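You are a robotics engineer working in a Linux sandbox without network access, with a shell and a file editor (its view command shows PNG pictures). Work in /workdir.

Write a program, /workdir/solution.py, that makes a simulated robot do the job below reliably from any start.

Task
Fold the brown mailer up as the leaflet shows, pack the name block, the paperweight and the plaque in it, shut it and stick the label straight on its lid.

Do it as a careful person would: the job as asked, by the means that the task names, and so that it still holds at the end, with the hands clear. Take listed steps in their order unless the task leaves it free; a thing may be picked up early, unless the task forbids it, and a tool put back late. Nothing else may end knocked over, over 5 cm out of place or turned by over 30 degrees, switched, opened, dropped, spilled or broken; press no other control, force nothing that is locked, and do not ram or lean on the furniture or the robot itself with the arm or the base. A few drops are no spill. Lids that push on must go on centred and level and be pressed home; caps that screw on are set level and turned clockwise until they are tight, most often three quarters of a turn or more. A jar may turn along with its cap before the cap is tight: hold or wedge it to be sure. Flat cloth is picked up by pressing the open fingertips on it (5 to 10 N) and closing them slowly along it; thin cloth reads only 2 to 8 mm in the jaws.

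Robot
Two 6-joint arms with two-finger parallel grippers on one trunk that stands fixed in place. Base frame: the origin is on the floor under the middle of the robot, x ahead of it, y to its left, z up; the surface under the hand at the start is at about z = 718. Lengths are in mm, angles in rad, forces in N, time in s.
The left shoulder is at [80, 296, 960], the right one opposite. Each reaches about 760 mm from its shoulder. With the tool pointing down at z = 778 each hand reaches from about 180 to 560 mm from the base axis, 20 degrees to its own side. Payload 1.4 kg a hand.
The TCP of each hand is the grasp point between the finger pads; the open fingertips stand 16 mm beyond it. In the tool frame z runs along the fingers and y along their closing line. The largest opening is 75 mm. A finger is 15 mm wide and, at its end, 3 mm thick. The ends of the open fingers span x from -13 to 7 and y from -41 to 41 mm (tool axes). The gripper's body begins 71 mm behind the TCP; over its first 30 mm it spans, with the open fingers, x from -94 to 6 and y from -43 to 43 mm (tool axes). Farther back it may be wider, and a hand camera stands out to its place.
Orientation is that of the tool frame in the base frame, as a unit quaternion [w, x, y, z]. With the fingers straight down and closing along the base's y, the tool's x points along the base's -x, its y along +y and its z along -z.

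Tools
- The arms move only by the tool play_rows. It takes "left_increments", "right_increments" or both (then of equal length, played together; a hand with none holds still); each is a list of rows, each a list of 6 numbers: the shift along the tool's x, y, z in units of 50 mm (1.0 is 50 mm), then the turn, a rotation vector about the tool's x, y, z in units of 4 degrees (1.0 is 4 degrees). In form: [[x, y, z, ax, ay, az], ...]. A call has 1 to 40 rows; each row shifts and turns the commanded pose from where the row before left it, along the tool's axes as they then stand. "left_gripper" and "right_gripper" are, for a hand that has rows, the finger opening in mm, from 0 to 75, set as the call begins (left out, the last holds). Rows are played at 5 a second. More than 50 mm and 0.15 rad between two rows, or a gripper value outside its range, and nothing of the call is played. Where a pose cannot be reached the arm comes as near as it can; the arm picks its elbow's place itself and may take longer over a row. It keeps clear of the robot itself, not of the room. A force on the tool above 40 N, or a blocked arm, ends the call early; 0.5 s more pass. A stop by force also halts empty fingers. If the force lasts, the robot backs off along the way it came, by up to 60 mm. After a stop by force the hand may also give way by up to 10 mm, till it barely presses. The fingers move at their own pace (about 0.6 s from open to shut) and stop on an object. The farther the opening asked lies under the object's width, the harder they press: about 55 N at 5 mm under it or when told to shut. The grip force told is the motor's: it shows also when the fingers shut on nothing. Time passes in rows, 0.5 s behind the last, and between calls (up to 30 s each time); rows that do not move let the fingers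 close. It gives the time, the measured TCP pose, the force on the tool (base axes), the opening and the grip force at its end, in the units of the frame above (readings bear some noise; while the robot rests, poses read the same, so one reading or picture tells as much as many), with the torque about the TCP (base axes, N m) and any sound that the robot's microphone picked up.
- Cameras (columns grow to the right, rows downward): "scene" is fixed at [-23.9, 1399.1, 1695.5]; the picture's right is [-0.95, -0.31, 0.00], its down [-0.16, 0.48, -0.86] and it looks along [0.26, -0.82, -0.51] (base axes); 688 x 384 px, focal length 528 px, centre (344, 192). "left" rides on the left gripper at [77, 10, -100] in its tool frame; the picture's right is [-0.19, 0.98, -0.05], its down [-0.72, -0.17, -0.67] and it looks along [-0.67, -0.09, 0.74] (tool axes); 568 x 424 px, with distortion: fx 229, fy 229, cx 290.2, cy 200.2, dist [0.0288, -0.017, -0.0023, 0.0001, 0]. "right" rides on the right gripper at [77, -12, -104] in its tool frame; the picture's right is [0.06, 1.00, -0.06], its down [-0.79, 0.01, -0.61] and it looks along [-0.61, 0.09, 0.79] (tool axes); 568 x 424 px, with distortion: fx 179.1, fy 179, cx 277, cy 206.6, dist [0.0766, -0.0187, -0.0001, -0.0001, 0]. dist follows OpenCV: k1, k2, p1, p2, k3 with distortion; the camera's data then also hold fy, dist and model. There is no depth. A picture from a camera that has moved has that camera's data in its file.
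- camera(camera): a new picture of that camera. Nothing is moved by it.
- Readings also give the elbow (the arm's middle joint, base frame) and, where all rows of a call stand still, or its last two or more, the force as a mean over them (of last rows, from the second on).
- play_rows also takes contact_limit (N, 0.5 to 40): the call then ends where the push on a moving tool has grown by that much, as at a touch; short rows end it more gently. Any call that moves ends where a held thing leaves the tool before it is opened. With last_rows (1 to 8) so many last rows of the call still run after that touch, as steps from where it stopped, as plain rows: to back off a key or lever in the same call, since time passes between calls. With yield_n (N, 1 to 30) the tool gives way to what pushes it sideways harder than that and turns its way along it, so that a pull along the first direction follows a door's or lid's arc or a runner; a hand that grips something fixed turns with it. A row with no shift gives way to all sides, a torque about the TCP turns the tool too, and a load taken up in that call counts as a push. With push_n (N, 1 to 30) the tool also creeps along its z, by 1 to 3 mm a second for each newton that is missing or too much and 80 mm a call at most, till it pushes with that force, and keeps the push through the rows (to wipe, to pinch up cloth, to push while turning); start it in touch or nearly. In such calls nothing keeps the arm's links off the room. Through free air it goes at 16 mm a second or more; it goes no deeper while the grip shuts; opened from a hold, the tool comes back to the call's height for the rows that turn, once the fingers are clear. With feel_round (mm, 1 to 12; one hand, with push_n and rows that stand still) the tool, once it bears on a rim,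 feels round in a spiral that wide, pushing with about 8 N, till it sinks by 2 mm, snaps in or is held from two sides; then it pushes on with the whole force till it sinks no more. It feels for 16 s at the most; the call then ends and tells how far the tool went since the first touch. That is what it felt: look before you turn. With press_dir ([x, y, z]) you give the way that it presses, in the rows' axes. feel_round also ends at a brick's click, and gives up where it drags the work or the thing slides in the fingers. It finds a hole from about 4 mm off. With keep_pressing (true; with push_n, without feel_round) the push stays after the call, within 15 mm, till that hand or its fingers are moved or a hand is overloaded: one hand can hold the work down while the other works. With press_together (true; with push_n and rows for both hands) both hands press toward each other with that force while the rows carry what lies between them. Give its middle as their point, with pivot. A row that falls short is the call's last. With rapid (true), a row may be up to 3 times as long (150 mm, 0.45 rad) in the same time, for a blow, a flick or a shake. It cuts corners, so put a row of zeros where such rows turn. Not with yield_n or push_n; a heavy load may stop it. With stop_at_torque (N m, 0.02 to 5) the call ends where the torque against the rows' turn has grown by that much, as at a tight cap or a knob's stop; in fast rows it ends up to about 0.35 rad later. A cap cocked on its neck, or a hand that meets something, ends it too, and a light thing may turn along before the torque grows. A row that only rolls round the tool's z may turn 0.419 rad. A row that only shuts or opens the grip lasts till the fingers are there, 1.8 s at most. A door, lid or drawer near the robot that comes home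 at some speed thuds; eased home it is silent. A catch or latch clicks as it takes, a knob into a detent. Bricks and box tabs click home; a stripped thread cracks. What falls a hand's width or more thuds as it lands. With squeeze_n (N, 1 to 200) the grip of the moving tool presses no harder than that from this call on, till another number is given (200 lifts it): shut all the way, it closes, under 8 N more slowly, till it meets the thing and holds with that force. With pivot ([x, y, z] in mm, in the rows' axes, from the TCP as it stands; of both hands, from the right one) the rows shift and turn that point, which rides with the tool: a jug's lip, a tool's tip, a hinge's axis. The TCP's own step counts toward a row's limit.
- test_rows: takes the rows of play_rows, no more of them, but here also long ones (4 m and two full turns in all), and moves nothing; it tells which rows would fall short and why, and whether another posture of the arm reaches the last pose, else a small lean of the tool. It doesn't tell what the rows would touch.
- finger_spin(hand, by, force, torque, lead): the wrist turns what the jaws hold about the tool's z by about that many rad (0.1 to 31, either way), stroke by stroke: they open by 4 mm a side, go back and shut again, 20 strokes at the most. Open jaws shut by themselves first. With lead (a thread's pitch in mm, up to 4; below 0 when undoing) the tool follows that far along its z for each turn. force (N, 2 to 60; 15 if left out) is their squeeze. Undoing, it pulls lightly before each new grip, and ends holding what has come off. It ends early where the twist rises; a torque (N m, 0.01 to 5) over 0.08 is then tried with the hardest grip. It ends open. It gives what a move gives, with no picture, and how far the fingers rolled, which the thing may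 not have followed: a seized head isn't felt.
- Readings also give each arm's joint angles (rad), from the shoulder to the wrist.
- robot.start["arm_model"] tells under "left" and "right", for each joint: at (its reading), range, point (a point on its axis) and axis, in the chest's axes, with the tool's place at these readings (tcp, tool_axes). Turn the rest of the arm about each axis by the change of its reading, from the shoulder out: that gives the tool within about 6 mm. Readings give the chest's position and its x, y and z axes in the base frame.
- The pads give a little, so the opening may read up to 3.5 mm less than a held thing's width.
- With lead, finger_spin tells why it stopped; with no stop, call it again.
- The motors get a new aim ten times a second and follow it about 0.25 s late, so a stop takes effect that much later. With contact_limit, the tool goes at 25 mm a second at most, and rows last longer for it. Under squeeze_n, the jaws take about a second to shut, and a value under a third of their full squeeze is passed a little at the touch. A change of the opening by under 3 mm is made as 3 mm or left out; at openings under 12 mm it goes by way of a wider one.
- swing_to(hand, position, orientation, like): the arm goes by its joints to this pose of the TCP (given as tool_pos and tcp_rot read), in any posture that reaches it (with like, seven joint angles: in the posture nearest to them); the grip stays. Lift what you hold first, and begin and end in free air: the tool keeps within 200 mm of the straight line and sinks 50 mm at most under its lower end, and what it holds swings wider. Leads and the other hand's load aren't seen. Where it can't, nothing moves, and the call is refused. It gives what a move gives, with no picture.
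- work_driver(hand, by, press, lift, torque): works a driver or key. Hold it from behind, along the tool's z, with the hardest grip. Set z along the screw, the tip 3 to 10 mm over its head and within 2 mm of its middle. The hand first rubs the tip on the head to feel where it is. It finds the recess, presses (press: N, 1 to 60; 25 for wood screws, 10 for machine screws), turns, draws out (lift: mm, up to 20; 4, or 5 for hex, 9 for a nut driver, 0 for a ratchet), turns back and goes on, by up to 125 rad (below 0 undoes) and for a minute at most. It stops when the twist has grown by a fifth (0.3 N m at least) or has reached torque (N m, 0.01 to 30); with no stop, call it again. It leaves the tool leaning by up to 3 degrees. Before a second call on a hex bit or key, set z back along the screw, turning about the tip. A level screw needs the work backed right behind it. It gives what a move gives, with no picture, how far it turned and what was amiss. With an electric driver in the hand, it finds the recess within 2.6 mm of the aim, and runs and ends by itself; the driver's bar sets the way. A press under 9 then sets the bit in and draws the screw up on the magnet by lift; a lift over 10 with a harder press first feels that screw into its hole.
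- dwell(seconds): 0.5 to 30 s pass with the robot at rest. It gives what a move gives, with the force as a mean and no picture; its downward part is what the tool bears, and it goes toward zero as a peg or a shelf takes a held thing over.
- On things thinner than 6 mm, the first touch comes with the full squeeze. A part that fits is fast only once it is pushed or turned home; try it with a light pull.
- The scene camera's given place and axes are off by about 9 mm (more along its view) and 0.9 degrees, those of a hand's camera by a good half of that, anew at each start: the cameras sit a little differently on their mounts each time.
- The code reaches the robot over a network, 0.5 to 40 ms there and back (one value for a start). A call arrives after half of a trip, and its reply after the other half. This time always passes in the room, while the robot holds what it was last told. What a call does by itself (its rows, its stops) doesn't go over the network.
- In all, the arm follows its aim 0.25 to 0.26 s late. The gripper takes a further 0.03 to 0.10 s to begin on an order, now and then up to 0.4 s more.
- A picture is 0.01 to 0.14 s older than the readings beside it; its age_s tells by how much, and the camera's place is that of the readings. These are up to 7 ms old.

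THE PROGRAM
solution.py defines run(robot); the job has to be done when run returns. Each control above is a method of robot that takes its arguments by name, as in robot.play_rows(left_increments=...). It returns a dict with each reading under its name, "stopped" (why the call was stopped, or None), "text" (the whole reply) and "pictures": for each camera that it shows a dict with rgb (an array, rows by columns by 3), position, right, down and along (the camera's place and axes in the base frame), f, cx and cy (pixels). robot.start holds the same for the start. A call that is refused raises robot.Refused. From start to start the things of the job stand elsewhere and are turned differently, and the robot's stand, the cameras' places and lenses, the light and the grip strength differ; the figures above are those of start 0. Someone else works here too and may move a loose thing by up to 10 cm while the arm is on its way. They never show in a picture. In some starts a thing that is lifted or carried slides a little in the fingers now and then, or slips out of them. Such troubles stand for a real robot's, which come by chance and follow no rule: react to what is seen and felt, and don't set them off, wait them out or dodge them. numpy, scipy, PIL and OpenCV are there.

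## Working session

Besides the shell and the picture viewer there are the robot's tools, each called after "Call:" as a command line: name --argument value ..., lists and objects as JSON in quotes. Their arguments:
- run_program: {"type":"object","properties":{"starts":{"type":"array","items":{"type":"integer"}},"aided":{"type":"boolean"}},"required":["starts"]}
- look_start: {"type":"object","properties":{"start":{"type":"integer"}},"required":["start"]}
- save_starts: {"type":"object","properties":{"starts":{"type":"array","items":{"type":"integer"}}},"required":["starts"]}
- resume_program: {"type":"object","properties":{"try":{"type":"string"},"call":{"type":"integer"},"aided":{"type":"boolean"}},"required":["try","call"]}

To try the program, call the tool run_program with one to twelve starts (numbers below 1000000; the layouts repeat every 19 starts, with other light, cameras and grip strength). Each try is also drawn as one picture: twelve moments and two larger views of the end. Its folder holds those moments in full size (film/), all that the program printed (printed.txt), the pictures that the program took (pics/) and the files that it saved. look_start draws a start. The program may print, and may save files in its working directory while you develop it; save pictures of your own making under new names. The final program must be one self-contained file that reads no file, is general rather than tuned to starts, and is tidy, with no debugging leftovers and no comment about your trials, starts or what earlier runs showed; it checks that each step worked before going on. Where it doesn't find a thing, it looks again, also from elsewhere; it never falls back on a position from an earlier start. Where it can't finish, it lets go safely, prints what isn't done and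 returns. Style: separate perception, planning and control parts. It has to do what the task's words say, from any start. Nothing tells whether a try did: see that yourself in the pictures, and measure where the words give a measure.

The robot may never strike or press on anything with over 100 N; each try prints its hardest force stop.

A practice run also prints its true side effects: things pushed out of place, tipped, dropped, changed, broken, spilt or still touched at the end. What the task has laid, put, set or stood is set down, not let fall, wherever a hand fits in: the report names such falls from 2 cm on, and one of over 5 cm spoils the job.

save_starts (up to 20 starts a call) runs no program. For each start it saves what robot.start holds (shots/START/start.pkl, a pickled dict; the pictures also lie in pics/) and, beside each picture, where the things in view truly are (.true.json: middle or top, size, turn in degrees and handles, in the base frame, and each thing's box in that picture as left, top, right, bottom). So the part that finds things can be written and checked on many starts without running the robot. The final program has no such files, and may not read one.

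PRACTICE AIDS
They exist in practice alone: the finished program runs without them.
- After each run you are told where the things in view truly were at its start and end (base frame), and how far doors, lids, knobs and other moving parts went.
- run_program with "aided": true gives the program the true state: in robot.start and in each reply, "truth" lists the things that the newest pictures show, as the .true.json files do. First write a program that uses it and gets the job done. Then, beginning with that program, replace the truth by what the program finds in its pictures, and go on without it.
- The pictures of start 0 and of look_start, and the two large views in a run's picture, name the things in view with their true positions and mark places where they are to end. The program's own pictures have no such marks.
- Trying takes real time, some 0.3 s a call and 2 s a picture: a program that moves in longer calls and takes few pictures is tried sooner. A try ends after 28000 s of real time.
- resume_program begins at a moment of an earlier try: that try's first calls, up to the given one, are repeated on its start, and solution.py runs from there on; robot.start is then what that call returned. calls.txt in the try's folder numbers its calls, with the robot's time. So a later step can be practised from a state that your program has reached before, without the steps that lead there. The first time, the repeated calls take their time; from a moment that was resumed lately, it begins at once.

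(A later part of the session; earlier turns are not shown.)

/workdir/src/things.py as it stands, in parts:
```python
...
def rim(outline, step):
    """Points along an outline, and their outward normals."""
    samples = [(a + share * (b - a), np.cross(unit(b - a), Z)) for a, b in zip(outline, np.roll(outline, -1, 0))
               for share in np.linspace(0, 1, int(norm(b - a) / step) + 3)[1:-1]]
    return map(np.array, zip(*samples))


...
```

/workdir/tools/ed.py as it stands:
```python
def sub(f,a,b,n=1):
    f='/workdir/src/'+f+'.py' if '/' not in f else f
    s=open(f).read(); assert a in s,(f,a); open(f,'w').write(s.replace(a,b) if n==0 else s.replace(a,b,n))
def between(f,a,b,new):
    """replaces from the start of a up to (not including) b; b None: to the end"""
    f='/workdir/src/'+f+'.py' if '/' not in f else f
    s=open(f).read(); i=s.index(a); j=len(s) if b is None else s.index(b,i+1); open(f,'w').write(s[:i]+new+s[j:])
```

```bash
cd /workdir && cat src/hands.py src/loads.py
```

```text
from motion import *

# ======================================================================================================
# Control: looking round, and working in a thing's frame
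# ======================================================================================================

SURVEY_JOINTS = ((-.25, -.1, 1.85, 1.42), (-.25, -.25, 1.85, 1.15), (.7, -.25, 1.85, 1.15), (.45, .15, 1.55, 1.42),
                 (-.9, -.1, 1.85, 1.3), (.1, .3, 1.3, 1.2), (.9, .1, 1.6, 1.4), (-1.4, -.1, 1.85, 1.3))
TABLE_FRICTION, SOFTNESS = .58, .25
CAMERA_PLACE = np.array([77, 0, -102.])


def azimuth_to_shoulder(hand, point):
    return np.arctan2(*(SHOULDER[hand] - point)[1::-1]) / DEG


def aimed_at(target, distance, R, aim=22):
    """The pose in which a tool's camera has the target clear of the fingers."""
    return frame(R, target - R @ (CAMERA_PLACE + distance * turn(1, -aim * DEG)[:, 2]))


class Eyes:
    """Takes the hands' cameras to where they see what is needed."""

    def __init__(self, arms, scene):
        self.arms, self.scene, self.belief = arms, scene, scene.belief

    def within_reach(self, hand, poses, berth=20):
        q, margin = inverse(hand, poses)
        arm = balls(hand, q, 75)
        return (margin > .12) & (clearance(*arm, self.scene.obstacles()) > berth) & (
            apart(arm, self.arms.balls(OTHER[hand])) > 15 + berth)

    def look_at(self, hand, target, distance, azimuth=None, lean=0):
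        """A picture of the target, from as near to that side as the arm allows."""
        azimuth = azimuth_to_shoulder(hand, target) if azimuth is None else azimuth
        choices = sorted(product(range(-120, 121, 20), (0, 15, 30, 45), (0, -35, 35, -70, 70), (1, 1.25, 1.6)),
                         key=lambda c: abs(c[0]) + 1.5 * abs(c[1] - lean) + abs(c[2]) / 2 + 150 * c[3])
        poses = np.array([aimed_at(target, distance * farther, leaning(azimuth + swing, by, azimuth + swing + roll))
                          for swing, by, roll, farther in choices])
        possible = self.within_reach(hand, poses)
        if not possible.any():
            return None
        self.arms.travel(hand, poses[possible.argmax()], 75)
        return self.arms.view(hand)

    def look_round(self, postures):
        views = []
        for azimuth, *pitches in postures:
            for hand in HANDS:
                self.arms.travel(hand, forward(hand, np.array([-SIDE[hand] * azimuth, *pitches, 0, 0]))[0], 75)
                views.append(self.arms.view(hand))
                self.belief.see_fingertips(views[-1])
        return views

    def survey(self):
        """Finds everything on the table."""
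        views = []
        for postures, enough in ((SURVEY_JOINTS[:4], 1), (SURVEY_JOINTS[4:], .7), (SURVEY_JOINTS[2:6], 0)):
            views += self.look_round(postures)
            first = self.belief.discover_mailer(views[4:])
            if first is None:
                continue
            for view in reversed(views):
                if view is not first:
                    self.belief.refind_mailer(view, 50)
            if self.scene.find_fixtures(views, enough):
                self.calibrate()
                self.scene.find_fixtures(views, 0)
                if all([self.scene.find_item(name, views) for name in ITEMS]):
                    return
        raise Setback('the mailer, the label or a thing to be packed is nowhere to be seen')

    def calibrate(self):
        """Learns the arms' errors from pictures of the flat blank in postures that differ widely."""
        random, middle = np.random.default_rng(0), apply(self.belief.box, (0, 50, 0))
        for hand in HANDS:
            self.arms.park(OTHER[hand])
            home = azimuth_to_shoulder(hand, middle)
            poses = np.array([aimed_at(middle + random.normal(0, 40, 3) * [1, 1, 0], random.uniform(190, 280),
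                                       leaning(*random.uniform((-80, 0, -90), (80, 50, 90)) + [home, 0, home]))
                              for _ in range(400)])
            poses = poses[self.within_reach(hand, poses, 45)]
            q = inverse(hand, poses)[0]
            chosen = [norm(q - q.mean(0)).argmin()]
            while len(chosen) < 6:
                chosen.append(norm(q[:, None] - q[chosen]).min(1).argmax())
            for i in sorted(chosen, key=lambda i: q[i, 5]):
                self.arms.travel(hand, poses[i], 75)
                view = self.arms.view(hand)
                self.belief.see_fingertips(view)
                self.belief.see_mailer(view)

    def glance(self, hand):
        if not self.belief.confirm_mailer(self.arms.view(hand)):
            raise Setback('the mailer has moved')

    def views_of(self, target, distance):
        """Pictures from both sides and from the front, as far as the arms can get them."""
        views = []
        for hand in sorted(HANDS, key=self.arms.is_parked):
            for azimuth in (150, 95):
                try:
                    self.arms.park(OTHER[hand])
                    views.append(self.look_at(hand, target, distance, azimuth * SIDE[hand], 15))
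                except Setback:
                    self.arms.synchronise()
        return [view for view in views if view]

    def inspect(self, intent):
        """Measures the mailer's place and folds anew."""
        self.arms.synchronise()
        self.scene.intent = intent
        meant = self.scene.meant_shape()
        for doubt in (1, 2, 3):
            views = self.views_of(apply(level(meant[:3], self.belief.table), (0, 20, 40)), 210 + 50 * doubt)
            if views and self.belief.track_mailer(views, meant, doubt):
                self.scene.intent = {}
                return
        raise Setback('the mailer cannot be made out')

    def locate_item(self, name):
        """Finds an item anew: where it last was, or else anywhere."""
        for postures in (SURVEY_JOINTS[:4], SURVEY_JOINTS, ()):
            spot = level(self.scene.items[name], self.belief.table)[:3, 3]
            hand = min(HANDS, key=lambda hand: norm(SHOULDER[hand] - spot))
            self.arms.park(OTHER[hand])
            view = self.look_at(hand, spot, 240)
            if view and self.spot_item(name, view, 130, .45) is not None:
                return
            self.scene.find_item(name, self.look_round(postures))
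        raise Setback(f'the {name} is nowhere to be seen')

    def spot_label(self, hand, T, azimuth):
        """The label's frame, if it lies near T; else None."""
        for distance, swing in ((190, 0), (240, 50), (240, -50)):
            view = self.look_at(hand, T[:3, 3], distance, azimuth + swing)
            if view:
                found, share = measure_label(self.belief, view, T)
                if share > .7:
                    return found
        return None

    def locate_label(self, hand):
        found = self.spot_label(hand, self.scene.label_frame, self.scene.feeder[2] - 90)
        if found is None:
            raise Setback('there is no label on the feeder')
        self.scene.feeder = place_of(found)

    def spot_item(self, name, view, reach, enough):
        """An item's frame as seen from the hand's present posture, or None."""
        item, steps, places = ITEMS[name], np.arange(-reach, reach + 1, 8), [self.scene.items[name]]
        if self.scene.find_item(name, [view], places[0][:2] + grid(steps, steps)):
            places += [self.scene.items[name] + swing * Z for swing in range(0, 720 // item.corner_count, 30)]
        T, share = measure_item(self.belief, view, item, places)
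        self.scene.items[name] = place_of(T) if share > enough else places[0]
        return T if share > enough else None


class Hand:
    """One hand at work in a thing's frame, which a mirror of -1 turns left for right."""

    def __init__(self, eyes, name, mirror=1, partner=None, origin=None):
        self.eyes, self.arms, self.name, self.mirror, self.partner = eyes, eyes.arms, name, mirror, partner
        self.origin = eyes.belief.box if origin is None else origin
        self.gripping = self.engaged = False
        self.earlier_clicks = self.arms.clicks

    @property
    def angles(self):
        return self.eyes.belief.angles if self.mirror > 0 else swap_sides(self.eyes.belief.angles)

    def reach(self, key, gap=None):
        self.arms.travel(self.name, placed(key, self.origin, self.mirror).pose, gap)
        self.engaged = True

    def look(self):
        self.eyes.glance(self.name)
        self.origin = self.eyes.belief.box

    def go(self, *keys, gap=None, braced=False, **options):
        """With braced, the partner takes up most of the sideways force."""
        stops = [{self.name: placed(key, self.origin, self.mirror)} for key in keys]
        if braced:
            holding = self.arms.goal[self.partner]
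            for stop in stops:
                stop[self.partner] = Key(holding.pose, holding.force * Z - stop[self.name].force * [.7, .7, 0])
        if gap is not None:
            options[self.name + '_gripper'] = gap
            self.gripping &= gap == 0
        self.arms.play(stops or [{self.name: self.arms.goal[self.name]}], **options)

    def grip(self, squeeze, least, most):
        self.gripping = True
        self.go(gap=0, hold=5, squeeze_n=squeeze)
        self.expect(least <= self.arms.reading[self.name].gap <= most, 'the fingers missed their hold')

    def holds(self):
        return self.gripping and self.arms.reading[self.name].gap > 10

    def release(self, gap):
        self.arms.loads.pop(self.name, None)
        self.go(gap=gap, hold=3)

    def drag(self, path):
        """Takes the mailer along a path of places: carried if it is gripped, else slid under the fingers."""
        held = self.arms.goal[self.name]
        poses = level(path, 2 * self.gripping) @ inv(level(path[0], 0)) @ held.pose
        tips = apply(poses, [fingertip(side * self.arms.reading[self.name].gap / 2) for side in (-1, 1)])
        friction = TABLE_FRICTION * -held.force[2] * unit(np.gradient(tips, axis=0)).mean(1)
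        rise = 0
        for some in np.array_split(range(len(path)), len(path) // 5 + 1):
            self.arms.play([{self.name: Key(shift(0, 0, rise) @ poses[i], held.force + friction[i])} for i in some])
            self.expect(norm(self.miss()) < 25, 'the mailer is stuck')
            rise += 0 if self.gripping else self.excess()

    def wait(self, seconds):
        self.arms.call('dwell', seconds=seconds)

    def heard_click(self):
        return self.arms.clicks > self.earlier_clicks

    def miss(self):
        """From where the fingertips should be to where they are."""
        return apply(self.arms.pose(self.name), fingertip()) - apply(self.arms.goal[self.name].pose, fingertip())

    def excess(self):
        """How much higher the hand should be, to press no harder than it is meant to."""
        return np.clip((self.arms.reading[self.name].force + self.arms.goal[self.name].force)[2] * SOFTNESS, -4, 4)

    def feel_height(self):
        self.origin = shift(0, 0, self.excess()) @ self.origin

    def settle(self, axis):
        """Takes the work to be where it has drawn the fingers to, along one of its axes."""
        direction = self.origin[:3, :3] @ axis
        self.origin = shift(*direction * np.clip(self.miss() @ direction, -6, 6)) @ self.origin

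    @staticmethod
    def expect(condition, trouble):
        if not condition:
            raise Setback(trouble)

    def leave(self):
        if self.engaged:
            self.engaged = False
            T = self.arms.goal[self.name].pose
            self.arms.play([{self.name: Key(T)}])
            if self.gripping:
                self.release(min(self.arms.reading[self.name].gap + 20, 75))
            self.arms.play([{self.name: Key(shift(0, 0, up) @ T @ shift(0, 0, -back))}
                            for up, back in ((5, 0), (30, 5), (35, 30))], squeeze_n=200)


class ItemHand(Hand):
    """A hand on its way to a loose item."""

    def __init__(self, eyes, name, item, place):
        super().__init__(eyes, name, origin=level(place, eyes.belief.table))
        self.item, self.planned = item, place

    def look(self):
        seen = self.eyes.spot_item(self.item, self.arms.view(self.name), 32, .68)
        if seen is None:
            return
        change = place_of(seen) - self.planned
        change[2] = wrap(change[2], 180) * (ITEMS[self.item].corner_count == 4)
        self.expect(norm(change) < 25, f'the {self.item} has moved')
        self.origin = level(self.planned + change, seen[2, 3])


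class LabelHand(Hand):
    """A hand on its way to the label feeder."""

    def __init__(self, eyes, name):
        super().__init__(eyes, name, origin=eyes.scene.label_frame)

    def look(self):
        T, share = measure_label(self.eyes.belief, self.arms.view(self.name), self.origin)
        if share > .6:
            self.origin = level(place_of(T), T[2, 3])
from folds import *

# ======================================================================================================
# Control: what a hand does with an item or the label, in that thing's frame or the mailer's
# ======================================================================================================

Grasp = namedtuple('Grasp', 'key width toward')
TIP_HEIGHT = 3
LABEL_SPOT = np.array([20, 0, 54.5])


def item_grasp(name, toward, camera, tilt):
    key = at((0, 0, TIP_HEIGHT + abs(tilt) / 15), across(toward, 0, camera, tilt))
    return Grasp(key, abs(heading(toward)) @ ITEMS[name].size, toward)


def pick_up(hand, grasp):
    touching = raised(grasp.key, -TIP_HEIGHT)
    hand.reach(raised(grasp.key, 50), min(grasp.width + 28, 75))
    hand.look()
    hand.go(raised(grasp.key, 24))
    hand.look()
    touch(hand, touching, 6)
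    hand.expect(hand.miss()[2] < 9, 'a finger came down on something')
    hand.go(touching, grasp.key)
    hand.grip(200, 12, grasp.width + 8)
    hand.go(raised(grasp.key, 25), step=12)


def set_down(hand, grasp, spot, lean):
    """With a lean, the item comes down on one edge and tips flat as the fingers open."""
    edge = spot + grasp.width / 2 * heading(grasp.toward)
    key = Key(about(edge, heading(grasp.toward + 90), lean) @ shift(*spot) @ grasp.key.pose)
    above = Key(shift(*(64 * Z + lean * heading(grasp.toward) if spot[2] else 25 * Z)) @ key.pose)
    hand.reach(above)
    hand.go(raised(key, 16), step=15)
    touch(hand, key, 4)
    hand.expect(norm(hand.miss()) < 22, 'the thing does not go down')
    hand.go(key)
    hand.expect(hand.holds(), 'the thing has slipped from the fingers')
    hand.release(grasp.width + 12)
    hand.go(above)


def label_key(y, z, slope, swing, camera):
    """A key at the label's near end, with a finger above it and one below."""
    return at((0, y, z), turn(0, -slope * DEG) @ turn(2, swing * DEG) @ axes(Y, camera * X))


def peel_label(hand, swing, camera, slope):
    key = label_key(-27, -2, slope, swing, camera)
    before = Key(shift(26 * np.tan(swing * DEG), -26, 5) @ key.pose)
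    hand.reach(raised(before, 30), 22)
    hand.look()
    hand.go(before, key, step=10, hold=1)
    hand.grip(200, -2, 3)
    hand.go(*(label_key(y, z, slope + z / 6, swing, camera) for y, z in ((-32, 8), (-39, 20), (-44, 40), (-44, 80))),
            step=6)


def on_lid(key):
    return Key(shift(*LABEL_SPOT) @ key.pose)


def lay_label(hand, swing, camera, slope):
    """Sets the label's far end on the lid, and lowers its near end in an arc about that."""
    arc = [on_lid(label_key(39 - 67 * np.cos(angle), 67 * np.sin(angle), slope, swing, camera))
           for angle in np.linspace(slope + 3, 5, 6) * DEG]
    hand.reach(raised(arc[0], 22))
    hand.look()
    hand.go(*arc, step=6, hold=1)


def let_label_go(hand, swing, camera, slope):
    first, *others = (on_lid(label_key(y, z, slope, swing, camera))
                      for y, z in ((-25, 12), (-32, 12), (-46, 15), (-55, 18), (-62, 30)))
    hand.go(first, gap=12, hold=3)
    hand.go(*others, step=4)


def press_label(hand, R):
    pin(hand, LABEL_SPOT + 22 * Y, R, 7)


def smooth_label(hand, R):
    hand.reach(at(LABEL_SPOT + 30 * Z, R), 0)
    hand.look()
    for x, y in ((0, 0), (-8, 14), (-18, 30), (18, 30), (8, -14), (18, -30), (-18, -30)):
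        key = at(LABEL_SPOT + [x, y, 0], R)
        touch(hand, key, 7)
        hand.go(key, raised(key, 12))
```

```bash
cd /workdir && cat src/steps.py src/job.py
```

```text
from loads import *

# ======================================================================================================
# Planning: the steps of the job, and the ways in which each can be done
# ======================================================================================================

Step = namedtuple('Step', 'name subject least result ways')
Handle = namedtuple('Handle', 'role drag')
# For each item: its spot in the mailer, the closing direction, the lean, and the cameras' sides with tilts.
PACKING = {'name block': ((-20, 24), -90, 20, ((-1, 0), (-1, 15), (1, 15), (1, 30), (-1, 30))),
           'paperweight': ((43, -3), -90, 10, ((1, 0), (1, 15), (-1, 15), (-1, 25))),
           'plaque': ((-22, -17), 0, 0, ((-1, 30), (-1, 38)))}


class Role:
    """What one hand does in a step; risk tells how far that is from the preferred way to do it."""

    def __init__(self, hand, mirror, action, *arguments, risk=0):
        self.hand, self.mirror, self.action, self.arguments, self.risk = hand, mirror, action, arguments, risk

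    def act(self, actor):
        self.action(actor, *self.arguments)


def roles(hand, mirror, action, *choices):
    """An action with every combination of its arguments, which are listed from the preferred one on."""
    return [Role(hand, mirror, action, *(value for _, value in picks), risk=sum(rank for rank, _ in picks))
            for picks in product(*map(enumerate, choices))]


def risk_of(way):
    return sum(role.risk for role in way)


def wall_ways(action, point, leans, force):
    """One hand works on the front or the back wall while the other pins the floor down."""
    ways = []
    for hand, mirror in product(HANDS, (1, -1)):
        holders = [role for camera in (1, -1) for role in roles(
            OTHER[hand], mirror, pin, [point], [across(-90, lean, camera, tilt) for lean, tilt in leans], [force])]
        ways += product(roles(hand, mirror, action, (0, 15, 30)), holders)
    return ways


def side_steps(hand):
    """The steps for the side of the mailer that this hand has before it."""
    mirror, other = -SIDE[hand], OTHER[hand]
    pinning = [(25, 0)], [leaning(toward, lean, toward) for toward, lean in (
        (-15, 35), (-35, 35), (0, 35), (-15, 22), (-50, 25))], [16], [50]
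    on_floor = roles(other, -mirror, pin, *pinning)
    on_front = roles(other, -mirror, grip_wall, [(50, -53.5, 27)], [leaning(0, lean, 0) for lean in (45, 35, 55)], [9])
    upright = roles(other, -mirror, pin_upright, (35, 25), *pinning) if hand == 'right' else on_floor

    def step(name, least, result, action, choices, holders, subject=None):
        least, result = ({f'{hand} {part}': angle for part, angle in folds.items()} for folds in (least, result))
        return Step(name.format(hand), subject, least, result, list(product(roles(hand, mirror, action, *choices),
                                                                            holders)))

    rolling = step('roll the {} side in', {'outer': 85, 'inner': 85},
                   dict.fromkeys(('outer', 'top', 'inner', 'front ear', 'back ear'), 90),
                   fold_side, ((0, 15), (28, 20)), upright, 'tabs')
    rolling.result.update(front=90, back=90)
    return ([step(f'fold the {{}} {end} ear', {f'{end} ear': 66}, {f'{end} ear': 85}, fold_ear,
                  ([end], [leaning(toward, 49, camera + roll) for roll in (0, 20)]), on_floor)
             for end, toward, camera in (('front', -10, -125), ('back', -30, -133))],
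            [step('raise the {} side', {'outer': 22}, {'outer': 38}, raise_side, ((0, 15), (50, 44, 38)), on_floor)],
            [rolling],
            [step('bend the {} wing', {'wing': 35}, {'wing': 55}, bend_wing, [(50, 65)], on_front),
             step('crimp the {} wing', {'wing': 84}, {'wing': 92}, crimp_wing, [(65, 55)], on_front)])


def packing_step(name):
    spot, toward, lean, styles = PACKING[name]
    return Step(f'pack the {name}', name, {}, {},
                [(Role(hand, 1, set_down, item_grasp(name, toward, *style), np.r_[spot, HALF_CARD], lean),)
                 for hand, style in product(HANDS, styles)])


def parking_roles(name):
    return [Role(hand, 1, set_down, item_grasp(name, toward, 1, tilt), np.zeros(3), 0, risk=abs(tilt) / 15)
            for tilt, toward, hand in product((0, 20, 40, 55, -15, -30), (90, 0), HANDS)
            if toward or ITEMS[name].size[0] < 60]


def label_hold(role):
    """The hand, swing and camera side with which a role holds the label."""
    return role.hand, *role.arguments[:2]


def label_steps(peelings):
    def pressers(hand, action):
        return [Role(hand, 1, action, leaning(toward, lean, toward))
                for lean, toward in product((30, 45), 90 + SIDE[hand] * np.array([90, 55, 120]))]

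    layers = [Role(hand, 1, lay_label, swing, camera, slope, risk=(abs(swing) + slope) / 10)
              for (hand, swing, camera), slope in product(peelings, (42, 52))]
    holders = {hand: pressers(OTHER[hand], press_label) for hand in HANDS}
    return [Step('stick the label on', 'label', {}, {},
                 [(holder, layer) for layer in layers for holder in holders[layer.hand]]),
            Step('press the label down', 'glue', {}, {},
                 [(role,) for hand in HANDS for role in pressers(hand, smooth_label)])]


def job_steps(peelings):
    """All steps in their order, given the roles by which the label can be had from its feeder."""
    walls = [Step('pry the front wall up', None, {'front': 11}, {'front': 20},
                  wall_ways(pry_front, (40, 30), list(product((-20, -8), (0, 20, 40))), 22)),
             Step('fold the back wall', None, {'back': 68},
                  {'back': 85, 'lid': -18, 'right back ear': -12, 'left back ear': -12},
                  wall_ways(fold_back, (10, -38), list(product([16], (0, 15, 30))), 20)),
             Step('fold the front wall', None, {'front': 72},
                  {'front': 85, 'right front ear': -16, 'left front ear': -16},
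                  wall_ways(fold_front, (40, 14), list(product((0, -6, 6), (20, 35, 50))), 18))]
    ears, outsides, insides, wings = (right + left for right, left in zip(side_steps('right'), side_steps('left')))
    tuck_ways = [way for hand in HANDS for way in product(
        roles(hand, -SIDE[hand], bend_tuck, (45, 60)),
        roles(OTHER[hand], SIDE[hand], grip_wall, [(50, -53.5, 27)], [leaning(0, lean, 0) for lean in (45, 55)], [9]))]
    return [*walls, *ears, *outsides, *insides, *map(packing_step, PACKING), *wings,
            Step('bend the tuck flap', None, {'tuck': 45}, {'tuck': 58, 'lid': -10}, tuck_ways),
            Step('shut the lid', None, {'lid': 85}, {'lid': 92, 'tuck': 88},
                 [(role,) for hand in HANDS for role in roles(hand, -SIDE[hand], shut_lid, (15, 30))]),
            *label_steps(peelings)]


def handles(angles):
    """The holds by which one hand can move the mailer; drag tells how hard they make it to turn on the spot."""
    def pressing(point, towards, drag, gap=75):
        return [Handle(role, drag) for hand, mirror in product(HANDS, (1, -1)) for role in roles(
            hand, mirror, pin, [point], [leaning(toward, lean, toward) for lean in (12, 32) for toward in towards],
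            [19], [gap])]

    if angles['lid'] > 60:
        return pressing((0, 0, 55), (0, -45, -90, 45), 350)
    if angles['front'] > 60:
        return [Handle(role, 0) for hand, mirror in product(HANDS, (1, -1)) for role in roles(
            hand, mirror, grip_wall, [apply(panel_frame('front', angles), (30, -81, 0))],
            [across(-90, 92 - angles['front'], 1, tilt) for tilt in (0, 20, 40)], [0])]
    y, gap = (-10, 60) if angles['back'] > 40 else (0, 64)
    holds = pressing((176, y), (0, 25, -25, 180), 110, gap) + pressing((115, y * 1.4), (0, 25, -25, 180), 120, gap)
    if angles['back'] + angles['lid'] < 5:
        holds += pressing((0, 81), (90, 65, -65, -90), 250) + pressing((0, 236), (90, 70, -70, -90), 180)
        holds += pressing((0, 0), (0, 45, -45), 350)
    return holds
from planner import *

# ======================================================================================================
# The job
# ======================================================================================================

MOST_TRIES, MOST_TURNS = 6, 16


class Job:
    def __init__(self, robot):
        self.belief = Belief()
        self.scene = Scene(self.belief)
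        self.arms = Arms(robot, self.belief, self.scene.obstacles)
        self.eyes = Eyes(self.arms, self.scene)
        self.planner = Planner(self.scene)
        self.peelings, self.steps = {}, job_steps({})
        self.tried, self.intent, self.label_hold = Counter(), {}, None

    def do(self):
        self.arms.synchronise()
        self.eyes.survey()
        self.peelings = self.planner.peelings()
        self.steps = job_steps(self.peelings)
        while self.steps:
            self.complete(self.steps[0])
            del self.steps[0]

    def complete(self, step):
        """Works at a step, and looks at the outcome, until it is done."""
        self.tried.clear()
        troubles, went_through = set(), False
        for _ in range(MOST_TURNS):
            tries = sum(self.tried[way] for way in step.ways)
            if self.achieved(step, tries, went_through):
                return
            if tries == MOST_TRIES:
                break
            self.intent = {}
            try:
                went_through |= self.advance(step)
            except Setback as setback:
                troubles.add(str(setback))
            self.eyes.inspect(self.intent)
        raise Setback(f'could not {step.name}: {"; ".join(troubles) or "it does not stay as it should"}')

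    def achieved(self, step, tries, went_through):
        """Folds are judged by the eye, more leniently after some tries; a subject also by the hand."""
        leniency = 1 - .02 * max(tries - 1, 0)
        return (all(self.belief.angles[name] >= least * leniency for name, least in step.least.items())
                and (went_through or not step.subject or step.subject == 'tabs' and tries > 2))

    def advance(self, step):
        """Does a step and gives True, or else does the first thing that has to be done before it."""
        ways = [way for way in step.ways if not self.label_hold or label_hold(way[-1]) == self.label_hold]
        way = self.planner.best_way(ways, self.tried)
        if way is None:
            self.move_mailer()
            return False
        if self.clear_for(way, self.belief.state[PLACE][None], step.subject):
            return False
        if step.subject in ITEMS:
            return self.pack(step)
        self.tried[way] += 1
        self.intent = step.result
        (self.stick_label if step.subject == 'label' else self.fold)(way)
        return True

    @contextmanager
    def hands_for(self, way):
        """The hands for a way's roles; at the end they let go and draw back, whatever has happened."""
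        hands = [Hand(self.eyes, role.hand, role.mirror, OTHER[role.hand]) for role in way]
        self.arms.park(OTHER[way[-1].hand])
        with ExitStack() as leaving:
            for hand in reversed(hands):
                leaving.callback(hand.leave)
            yield hands

    def fold(self, way):
        with self.hands_for(way) as hands:
            for role, hand in zip(way[::-1], hands[::-1]):
                role.act(hand)

    def move_mailer(self):
        path = self.planner.itinerary(self.steps)[0]
        number, role, path = self.planner.best_handle(path, self.tried, self.arms.loads)
        if not self.clear_for([role], path):
            self.tried[number] += 1
            with self.hands_for([role]) as (hand,):
                role.act(hand)
                self.intent = {'place': path[-1]}
                hand.drag(path)

    def clear_for(self, way, path, but=None):
        """Puts the loose things aside that lie in the way. Tells whether there were any."""
        names = [name for name in self.planner.items_in_the_way(way, path) if name != but]
        if names:
            self.eyes.locate_item(names[0])
            self.put_aside(names[0], self.planner.itinerary(self.steps))
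        return bool(names)

    def put_aside(self, wanted, paths, packers=None):
        """Puts an item out of the way; or, if its neighbours leave no room to get at it, one of them."""
        items = self.scene.items
        for name in sorted(items, key=lambda name: norm((items[name] - items[wanted])[:2])):
            plan = self.planner.best_parking(name, packers or [role for role, in packing_step(name).ways], paths)
            if plan:
                putter, old_place, new_place = plan
                self.carry(name, putter, old_place, level(new_place, self.belief.table))
                items[name] = new_place
                return
            packers = None
        raise Setback(f'the {wanted} is out of reach')

    def pack(self, step):
        """Puts an item into the mailer and gives True, or else puts it where a hand can get it for that."""
        name, eases = step.subject, self.planner.way_eases(step.ways, self.belief.angles, self.belief.box[None])
        packers = [role for (role,), ease in zip(step.ways, eases) if ease > 0]
        self.eyes.locate_item(name)
        if not self.scene.in_mailer(name):
            pick = self.planner.best_pick(name, packers)
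            if pick is None:
                self.put_aside(name, [self.belief.state[PLACE][None]], packers)
                return False
            self.tried[pick[:1]] += 1
            self.carry(name, *pick, self.belief.box)
        del self.scene.items[name]
        return True

    def carry(self, name, putter, place, destination):
        """Takes an item to its destination; if that fails, it goes back to where it lay."""
        grasp, hand = putter.arguments[0], ItemHand(self.eyes, putter.hand, name, place)
        self.arms.park(OTHER[hand.name])
        source = hand.origin
        try:
            pick_up(hand, grasp)
            self.arms.loads[hand.name] = apply(inv(grasp.key.pose), corners(ITEMS[name].size))
            self.scene.held, hand.origin = name, destination
            putter.act(hand)
        except Setback:
            if hand.holds():
                self.arms.synchronise()
                hand.origin = source
                set_down(hand, grasp, np.zeros(3), 0)
            if self.scene.held:
                self.scene.items[name] = place_of(self.arms.pose(hand.name))
            raise
        finally:
            self.scene.held = None
            self.arms.loads.clear()
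            hand.leave()

    def stick_label(self, way):
        pressing, laying = way
        with self.hands_for(way) as (presser, layer):
            if not self.label_hold:
                self.take_label(label_hold(laying))
            laying.act(layer)
            self.label_hold, self.arms.loads = None, {}
            with suppress(Setback):
                pressing.act(presser)
            let_label_go(layer, *laying.arguments)
            layer.leave()
        self.check_label(presser.name)

    def take_label(self, hold):
        hand, *style = hold
        self.eyes.locate_label(hand)
        self.peelings[hold].act(LabelHand(self.eyes, hand))
        self.label_hold = hold
        self.arms.loads[hand] = apply(inv(label_key(-27, 0, 0, *style).pose), corners(LABEL_SIZE))

    def check_label(self, hand):
        meant = self.belief.box @ shift(*LABEL_SPOT)
        self.arms.park(OTHER[hand])
        found = self.eyes.spot_label(hand, meant, azimuth_to_shoulder(hand, meant[:3, 3]))
        if found is None or abs(place_of(inv(meant) @ found)[2]) > 10:
            raise Setback('the label does not lie straight on the lid')


def run(robot):
    job = Job(robot)
    try:
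        job.do()
    except Setback as setback:
        print(f'Stopped: {setback}. Not done: {", ".join(step.name for step in job.steps)}.')
    for hand in HANDS:
        with suppress(Setback):
            job.arms.park(hand)
```

```bash
cd /workdir && python - <<'E'
import sys; sys.path.insert(0,'tools')
from ed import *
sub('things',"return map(np.array, zip(*samples))","return tuple(map(np.array, zip(*samples)))")
E
python tools/l.py 108 | cut -c1-220 | head -150; ls runs/108_start58; cat tools/l.py tools/f.sh
```

```text
== 108_start58
S1@44 M44 l-1[176,0]>[360,120,-170] carry 47 paperweight l [455,191,4] > [425,425,0] put 65 pap[-398,108,7,-43,0] =[268,51,-99] err[0,0,0,0] M76 l-1[176,0]>[360,120,-170] =[395,69,-144] err[1,0,0,0] F101 l+1[0]r0 = f25 e
S2@141 F141 r+1[30]r0 =[394,70,-144] b81 l-26 rbe-7 lbe-7 err[0,1,0,0]
S3@184 M184 l+1[115,-14]>[500,40,-90] =[491,44,-93] b74 err[1,1,0,0] F208 r+1[0]r0 = f87 rfe-12 lfe-12 err[1,1,0,0]
S4@237 F237 r+1[]r0 =[492,43,-93] f81 rfe89 err[1,0,0,0]
S5@265 F265 r+1[]r0 = b71 rbe85 err[2,1,0,0]
S6@293 F293 l-1[]r0 = lfe90 err[1,1,0,0]
S7@320 M320 l-1[30,-57,27]>[420,40,-90] =[427,40,-90] f79 err[1,0,-1,0] F343 l-1[]r0 = lbe87 err[1,1,-1,0]
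S8@370 F370 r+1[0,44]r0 =[427,41,-90] ro31 rt15 err[1,0,-1,1] ro+7 rt-14
S9@405 F405 l-1[0,50]r0 =[428,41,-90] ro24 rt13 lo32 lt13 li2 err[0,0,0,1] ro+6 rt-12 lo+7 lt-13
S10@439 F439 r+1[0,28]r0 > 473 r row6 42 N !! 491 the tabs do not click home @ fold_side:246 set_tabs:267  =[431,43,-90] f81 b82 ro51 rt40 ri69 lo25 lt11 err[1,0,0,1] lt-11 F503 r+1[0,28]r2 =[434,44,-89] f86 lfe89 err[1,
== 108_start59
S1@44 F44 r+1[0]r0 =[346,165,-52] f24 err[0,1,1,0]
S2@85 M85 l+1[176,0]>[360,200,0] carry 88 paperweight l [310,387,18] > [425,650,140] put 106 pap[-339,355,7,0,0] = err[0,0,1,0] M117 l+1[0,236]>[360,200,0] =[353,205,-5] err[0,0,1,0] F139 l-1[30]r0 > 159 r forearm 5 N =[
S3@181 M181 l+1[176,-10]>[340,300,-20] =[330,276,-13] b82 err[-1,0,1,0] F203 r+1[15]r0 =[329,277,-13] f88 rfe-13 lfe-13 err[-1,1,1,0]
S4@232 M232 l-1[30,-54,27]>[420,280,-90] =[411,280,-90] err[-1,0,0,0] lfe+7 F259 r+1[]r0 = f82 rfe88 err[-1,0,0,0]
S5@287 F287 r+1[]r0 = b75 rbe87 err[-1,-1,0,0]
S6@315 M315 l+1[30,-57,27]>[400,240,-90] =[397,240,-90] f81 err[-1,0,1,0] F338 l-1[]r0 = lfe92 err[-1,-1,1,0]
S7@365 F365 l-1[]r0 = b77 lbe87 err[-2,0,1,0]
S8@392 M392 l-1[30,-57,27]>[540,20,-80] =[533,21,-79] err[-2,1,0,0] F418 r+1[15,50]r0 =[533,21,-80] ro30 rt18 ri4 err[-2,1,1,0] ro+9 rt-18
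S9@453 F453 l-1[0,50]r0 = ro22 rt14 lo30 lt16 li4 err[-2,2,1,0] ro+8 rt-14 lo+9 lt-16
S10@487 F487 r+1[15,20]r0 > 522 r row2 59 N !! 539 the tabs do not click home @ fold_side:246 set_tabs:267  =[533,24,-80] f85 b86 rfe87 ro52 rt51 ri65 lfe89 lo22 lt14 err[-2,2,1,0] lo+9 lt-14 F551 r+1[15,20]r1 > 587 hear
S11@609 F609 l-1[0,28]r0 =[528,26,-79] lbe90 lo90 lt82 li97 err[-2,2,0,0]
S12@650 carry 653 name block l [205,554,-55] > [534,26,-80] put 673 nam[-20,25,11,180,0] = f89 err[-2,3,0,0]
S13@684 carry 687 paperweight l [428,654,343] > [535,26,-80] put 705 pap[52,-5,10,-36,0] =[525,26,-79] err[-2,2,0,0]
S14@716 carry 719 plaque l [311,566,-5] > [531,26,-80] put 737 pla[-19,-21,10,180,0] = err[-2,2,0,0]
S15@748 M748 l-1[30,-53,27]>[500,80,-100] =[493,79,-100] err[-2,1,1,0] F771 r+1[65]r0 =[495,79,-100] rw54 err[-2,1,0,0]
S16@805 F805 r+1[55]r0 =[502,84,-99] b90 l-22 rw72 err[-2,2,1,0] F838 r+1[65]r0 =[507,88,-97] lt84 li96 err[-2,1,0,0] F871 r+1[65]r1 =[510,91,-96] rw98 err[-2,1,0,0]
S17@904 M904 l-1[30,-53,27]>[480,100,-60] =[469,102,-60] err[-1,2,0,0] F928 l-1[50]r0 =[472,102,-59] lw54 err[-1,3,0,0]
S18@961 F961 l-1[65]r0 > 973 stopped in row 4 (left hand): the held thing left the tool; the commanded pose is no > 974 stopped (left hand): the held thing left the tool; the commanded pose is now the mea =[480,97,-61] l
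S19@996 F996 l-1[60]r0 =[482,97,-61] l-19 t59 err[-1,1,0,0]
S20@1029 F1029 l-1[30] =[489,100,-63] l82 t95 rw104 err[-1,2,1,0] F1052 l-1[30] =[506,96,-61] l91 t88 rw134 err[-1,3,1,0] rw-35
S21@1075 label 1075 l+1 press_label[] r0 + r+1 lay_label[0, -1, 42] r4.2 Traceback (most recent call last): File "/workdir/tools/devjob.py", line 87, in main else:
== 108_start60
S1@44 F44 r-1[0]r0 =[435,-40,-28] f24 err[0,-1,0,0]
S2@85 F85 l-1[30]r0 > 108 r forearm 6 N =[435,-39,-27] b82 l-21 rbe-8 lbe-8 err[0,0,0,0]
S3@127 F127 r-1[0]r1 =[436,-39,-27] f90 rfe-22 lfe-22 err[1,-1,0,0]
S4@156 M156 l-1[30,-53,27]>[420,120,-90] carry 159 name block l [381,214,95] > [375,525,0] put 178 nam[-317,473,7,26,0] = err[1,-1,0,0] M189 l-1[30,-53,27]>[420,100,-100] =[416,97,-100] f88 b78 err[1,1,0,0] F216 r+1[]r0 
S5@244 F244 r+1[]r0 = b72 rbe87 err[0,1,0,0]
S6@272 F272 l-1[]r0 =[416,97,-100] lfe90 err[1,2,0,0]
S7@299 F299 l-1[]r0 = lbe86 err[0,2,-1,0]
S8@326 F326 r+1[0,50]r0 =[417,97,-100] ro32 rt10 ri9 err[0,1,-1,0] ro+7 rt-10
S9@361 F361 l-1[0,50]r0 =[417,98,-100] ro24 rt8 ri8 lo30 lt14 li8 err[1,2,0,0] ro+6 lo+7 lt-14
S10@395 F395 r+1[0,28]r0 > 429 heard: click, click > 429 r row6 46 N > 431 stopped (right hand): the force on the tool passed its limit at 45 N (the readings a =[422,103,-96] f88 b88 rfe90 rbe90 ro90 rt79 ri100 lo23 lt11
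S11@454 F454 l-1[0,28]r0 > 473 l row6 41 N > 477 heard: click, click =[420,102,-97] lbe90 lo90 lt80 li99 err[1,1,0,0] rt+11 ri-10 lt+10
S12@498 carry 501 name block l [371,528,-1] > [426,104,-97] put 520 nam[-16,23,10,1,0] = err[0,2,0,0] rt+11 ri-10 lt+9
S13@531 carry 534 paperweight l [606,316,326] > [427,104,-96] put 552 pap[47,-1,10,-57,0] =[415,103,-96] err[0,2,0,0] rt+11 ri-10 lt+9
S14@563 carry 566 plaque l [512,347,-14] > [500,400,0] put 585 pla[-303,47,6,-82,0] = err[1,2,-1,0] rt+11 ri-10 lt+9 carry 599 plaque l [501,400,2] > [422,104,-96] put 617 pla[-22,-24,9,-180,0] = err[1,2,0,0] rt+11 ri-10
S15@628 F628 r+1[50]r0 =[416,103,-96] f90 rw54 err[0,2,-1,0] rt+11 ri-10
S16@662 F662 r+1[65]r0 > 675 stopped in row 4 (right hand): the held thing left the tool; the commanded pose is n =[420,108,-95] b90 l-18 rw91 err[1,2,0,0] rt+11 ri-10
S17@698 M698 l-1[30,-53,27]>[420,40,-60] =[410,43,-60] err[1,2,0,0] rt+11 ri-10 F722 l-1[50]r0 =[412,45,-59] lw54 err[2,0,0,0] rt+11 ri-10
S18@755 F755 l-1[65]r0 =[420,39,-61] lw92 err[1,0,0,0] rt+11 ri-10
S19@787 F787 l-1[45]r0 =[422,39,-60] t59 err[0,0,-1,0] rt+11 ri-10
S20@820 F820 l-1[30] =[425,42,-61] l91 t88 err[1,0,0,0] t-6 rt+11 ri-10
S21@843 label 843 l+1 press_label[] r0 + r+1 lay_label[0, -1, 42] r4.2 Traceback (most recent call last): File "/workdir/tools/devjob.py", line 87, in main else:
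== 108_start61
S1@44 M44 l+1[176,0]>[400,120,-10] > 55 l row4 40 N !! 60 the mailer is stuck @ drag:214  =[347,117,-51] err[0,0,0,0] F71 r+1[0]r0 = f25 err[0,0,0,0]
S2@112 M112 l+1[115,0]>[400,120,-10] =[393,132,-20] err[0,-1,-1,0] carry 137 paperweight l [494,410,36] > [500,550,140] put 155 pap[-46,428,7,132,0] = err[0,-1,-1,0] F166 l-1[30]r0 = b82 l-28 rbe-10 lbe-10 err[0,-1,-1,0]
S3@208 F208 r-1[0]r3 = f88 rfe-17 lfe-17 err[0,-1,-1,0]
S4@237 M237 l-1[30,-53,27]>[460,260,-100] =[461,255,-100] f87 b78 err[1,1,-1,0] F264 r+1[]r0 =[461,254,-100] f83 rfe88 err[1,1,-1,0]
S5@292 F292 r+1[]r0 = b73 rbe86 err[1,1,-1,0]
S6@320 M320 l-1[30,-57,27]>[380,140,-100] =[375,139,-100] f81 err[0,0,0,0] F344 l-1[]r0 =[376,140,-100] lfe91 err[0,0,0,0]
S7@371 F371 l-1[]r0 =[376,141,-100] lbe85 err[1,0,0,0] rfe+5
S8@398 F398 r+1[0,50]r0 = ro36 rt6 ri2 err[1,0,0,0]
S9@433 F433 l-1[0,50]r0 = ro28 lo32 lt12 li5 err[1,0,0,0] lo+8 lt-12
S10@467 F467 r+1[0,20]r0 > 497 heard: click, click =[376,144,-99] f88 b88 rfe89 rbe89 ro90 rt93 ri86 lfe89 lo25 lt11 err[1,0,0,0] lo+5 lt-10
S11@519 F519 l-1[0,28]r0 =[372,144,-99] lbe90 lo90 lt93 li86 err[1,1,0,0]
S12@560 carry 563 name block l [284,360,1] > [376,146,-98] put 582 nam[-11,20,10,179,0] = f89 err[0,1,0,0]
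S13@593 carry 596 paperweight l [498,553,462] > [377,147,-98] !! 607 the fingers missed their hold @ carry:136 pick_up:26 grip:196  = err[0,1,0,0] carry 621 paperweight l [549,490,9] > [376,147,-98] put 639 pap[46,-6,10,
S14@650 carry 653 plaque l [646,380,-78] > [374,148,-98] put 671 pla[-19,-14,9,-2,0] =[369,146,-97] err[0,0,-1,0]
S15@682 F682 r+1[65]r0 =[370,147,-98] b90 rw55 err[1,0,0,0]
S16@716 F716 r+1[65]r0 =[374,152,-96] l-23 rw95 err[1,0,-1,0]
S17@749 M749 l-1[30,-53,27]>[360,-20,-70] =[353,-20,-70] err[-1,-1,0,0] F774 l-1[50]r0 =[355,-20,-70] lw55 err[0,-1,0,0]
S18@807 F807 l-1[65]r0 =[359,-23,-71] lw98 err[-1,-2,0,0]
S19@839 F839 l-1[45]r0 =[360,-23,-71] l-20 t61 err[-1,-1,0,0]
S20@872 F872 l-1[30] =[363,-22,-72] b91 l91 t88 err[-1,-1,-1,0] t+9
S21@895 label 895 l+1 press_label[] r0 + r+1 lay_label[0, -1, 42] r4.2 Traceback (most recent call last): File "/workdir/tools/devjob.py", line 87, in main else:
== 108_start62
S1@44 F44 l+1[0]r1 =[424,35,-129] f25 err[0,1,0,0]
S2@84 M84 r+1[0,236]>[400,100,-180] =[369,96,-169] err[-1,-1,0,0] F105 r+1[30]r0 =[371,103,-167] b82 l-17 rbe-8 lbe-8 err[-1,-1,0,0]
S3@147 F147 l+1[0]r3 = f90 rfe-22 lfe-22 err[-1,0,0,0] rfe-6
S4@175 M175 r+1[30,-54,27]>[420,40,-100] carry 178 paperweight l [461,257,324] > [500,400,0] put 196 pap[-188,-273,7,-82,0] = err[-1,0,0,0] rfe-6 M207 r+1[30,-54,27]>[440,80,-100] carry 210 name block l [560,248,332] > [
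S5@285 F285 r+1[]r0 =[433,47,-99] b73 rbe87 err[-1,1,0,0]
S6@313 F313 l-1[]r0 =[433,48,-99] lfe92 err[0,2,0,0]
S7@340 F340 l-1[]r0 =[434,48,-99] lbe87 err[0,1,0,0]
S8@367 F367 r+1[0,50]r0 = ro31 rt13 ri3 err[-1,0,0,0] ro+8 rt-13
S9@402 F402 l-1[0,50]r0 =[434,49,-99] ro24 rt11 lo35 lt7 li2 err[0,1,0,0] ro+6 rt-11
S10@436 F436 r+1[0,28]r0 > 470 heard: click, click =[434,53,-99] f88 b88 rfe89 rbe89 ro90 rt81 ri98 lfe90 lo28 err[0,1,-1,0] rt+9 lbe+6
S11@492 F492 l-1[0,28]r0 =[431,54,-99] lbe90 lo90 lt81 li98 err[1,1,-1,0] rt+9 lt+9
S12@533 carry 536 name block l [580,317,335] > [438,46,-100] put 556 nam[-21,21,11,-1,0] = f89 err[0,1,0,0] rt+9 lt+9
S13@567 carry 570 paperweight l [507,402,1] > [438,47,-100] put 588 pap[44,0,10,111,0] =[427,54,-100] err[0,2,0,0] rt+9 lt+9
S14@599 carry 602 plaque l [675,189,-132] > [435,47,-100] put 621 pla[-20,-8,10,1,0] =[426,55,-99] err[0,2,0,0] rt+9 lt+9
S15@632 F632 r+1[50]r0 =[427,55,-99] b90 rw55 err[0,1,-1,0] rt+9
S16@666 F666 r+1[65]r0 =[431,57,-98] l-14 rw93 err[0,2,0,0] rt+9
S17@699 M699 l-1[30,-53,27]>[400,-20,-70] =[393,-7,-69] err[0,1,0,0] rt+9 F723 l-1[50]r0 =[395,-8,-68] lw55 err[-1,0,-1,0]
S18@756 F756 l-1[65]r0 > 768 stopped in row 4 (left hand): the held thing left the tool; the commanded pose is no =[400,-12,-71] lw94 err[0,1,0,0] rt+9
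S19@791 F791 l-1[45]r0 =[403,-12,-71] t60 err[0,1,0,0]
S20@824 F824 l-1[30] > 831 stopped in row 6 (left hand): the held thing left the tool; the commanded pose is no !! 838 the lid does not go down @ shut_lid:339  =[312,-1,-70] l13 err[0,3,-2,0] F849 l-1[15] =[310,0,-71] b9
S21@872 label 872 l+1 press_label[] r0 + r+1 lay_label[20, -1, 52] r7.2 Traceback (most recent call last): File "/workdir/tools/devjob.py", line 87, in main else:
== 108_start63
S1@44 M44 r-1[115,0]>[351,111,-149] carry 47 plaque l [363,205,24] > [300,425,0] put 66 pla[-460,52,6,90,0] !! 77 lost 1 4 !! 95 the mailer cannot be made out @ inspect:120
at141.pkl
at184.pkl
at237.pkl
at265.pkl
at293.pkl
at320.pkl
at370.pkl
at405.pkl
at439.pkl
at44.pkl
calls.txt
film
film.png
fine.txt
log.txt
meant
obs
pics
printed.txt
solution.py
import sys,glob,re
lo=int(sys.argv[2]) if len(sys.argv)>2 else 0
for d in sorted(glob.glob('/workdir/runs/'+sys.argv[1]+'*')):
    o='== '+d.split('/')[-1]; last=None; step=0
    for l in open(d+'/log.txt'):
        l=l.strip()
        if l.startswith('STEP'): step=int(l.split()[1])
        if step<lo or l.startswith(('glance','spot','END','survey')): continue
        if l.startswith('STEP'): o+=f'\nS{step}@{l.split()[-1]}'; continue
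        l=re.sub(r'^fold (\d+) (\S+) \w+(\[.*?\]) r\d+( \+ \S+ \w+\[.*\] (r\d+))?',lambda m:f'F{m[1]} {m[2]}{m[3]}{m[5] or ""}'.replace("'front'",'').replace("'back'",'').replace(', ',','),l)
        l=re.sub(r'^move (\d+) (\S+) (\w)\S+.* r\d+ (\S+) (\S+) .*',r'M\1 \2\4>\5',l)
        l=re.sub(r'stopped in row (\d+) \((\w)\w+ hand\): the force.* at (\d+ N).*',r'\2 row\1 \3',l); l=re.sub(r'a move ended early.*@','early @',l); l=re.sub(r'(fold|expect|advance|move_mailer):\d+ ?','',l)
        l=re.sub(r'the (\w)\w+ (\w+) leant on something, up to',r'\1 \2',l); l=l.replace('the finger slipped off the edge','slip')
        l=re.sub(r'^= \d+ t\d+ ','=',l)
        if l.startswith('='):
            p=l.split()[0]
            if p==last: l='='+l[len(p):]
            last=p
        key=re.sub(r'\d+','',l)
        if l[0] in '!>' and key in re.sub(r'\d+','',o[-250:]) or l=='=' and o.endswith('='): continue
        o+=' '+l[:90]
    print(o)
#!/bin/bash
# f.sh run from to
awk -v a=$2 -v b=$3 '$1>=a && $1<=b' /workdir/runs/$1/fine.txt | sed 's/ pl  / /'
```

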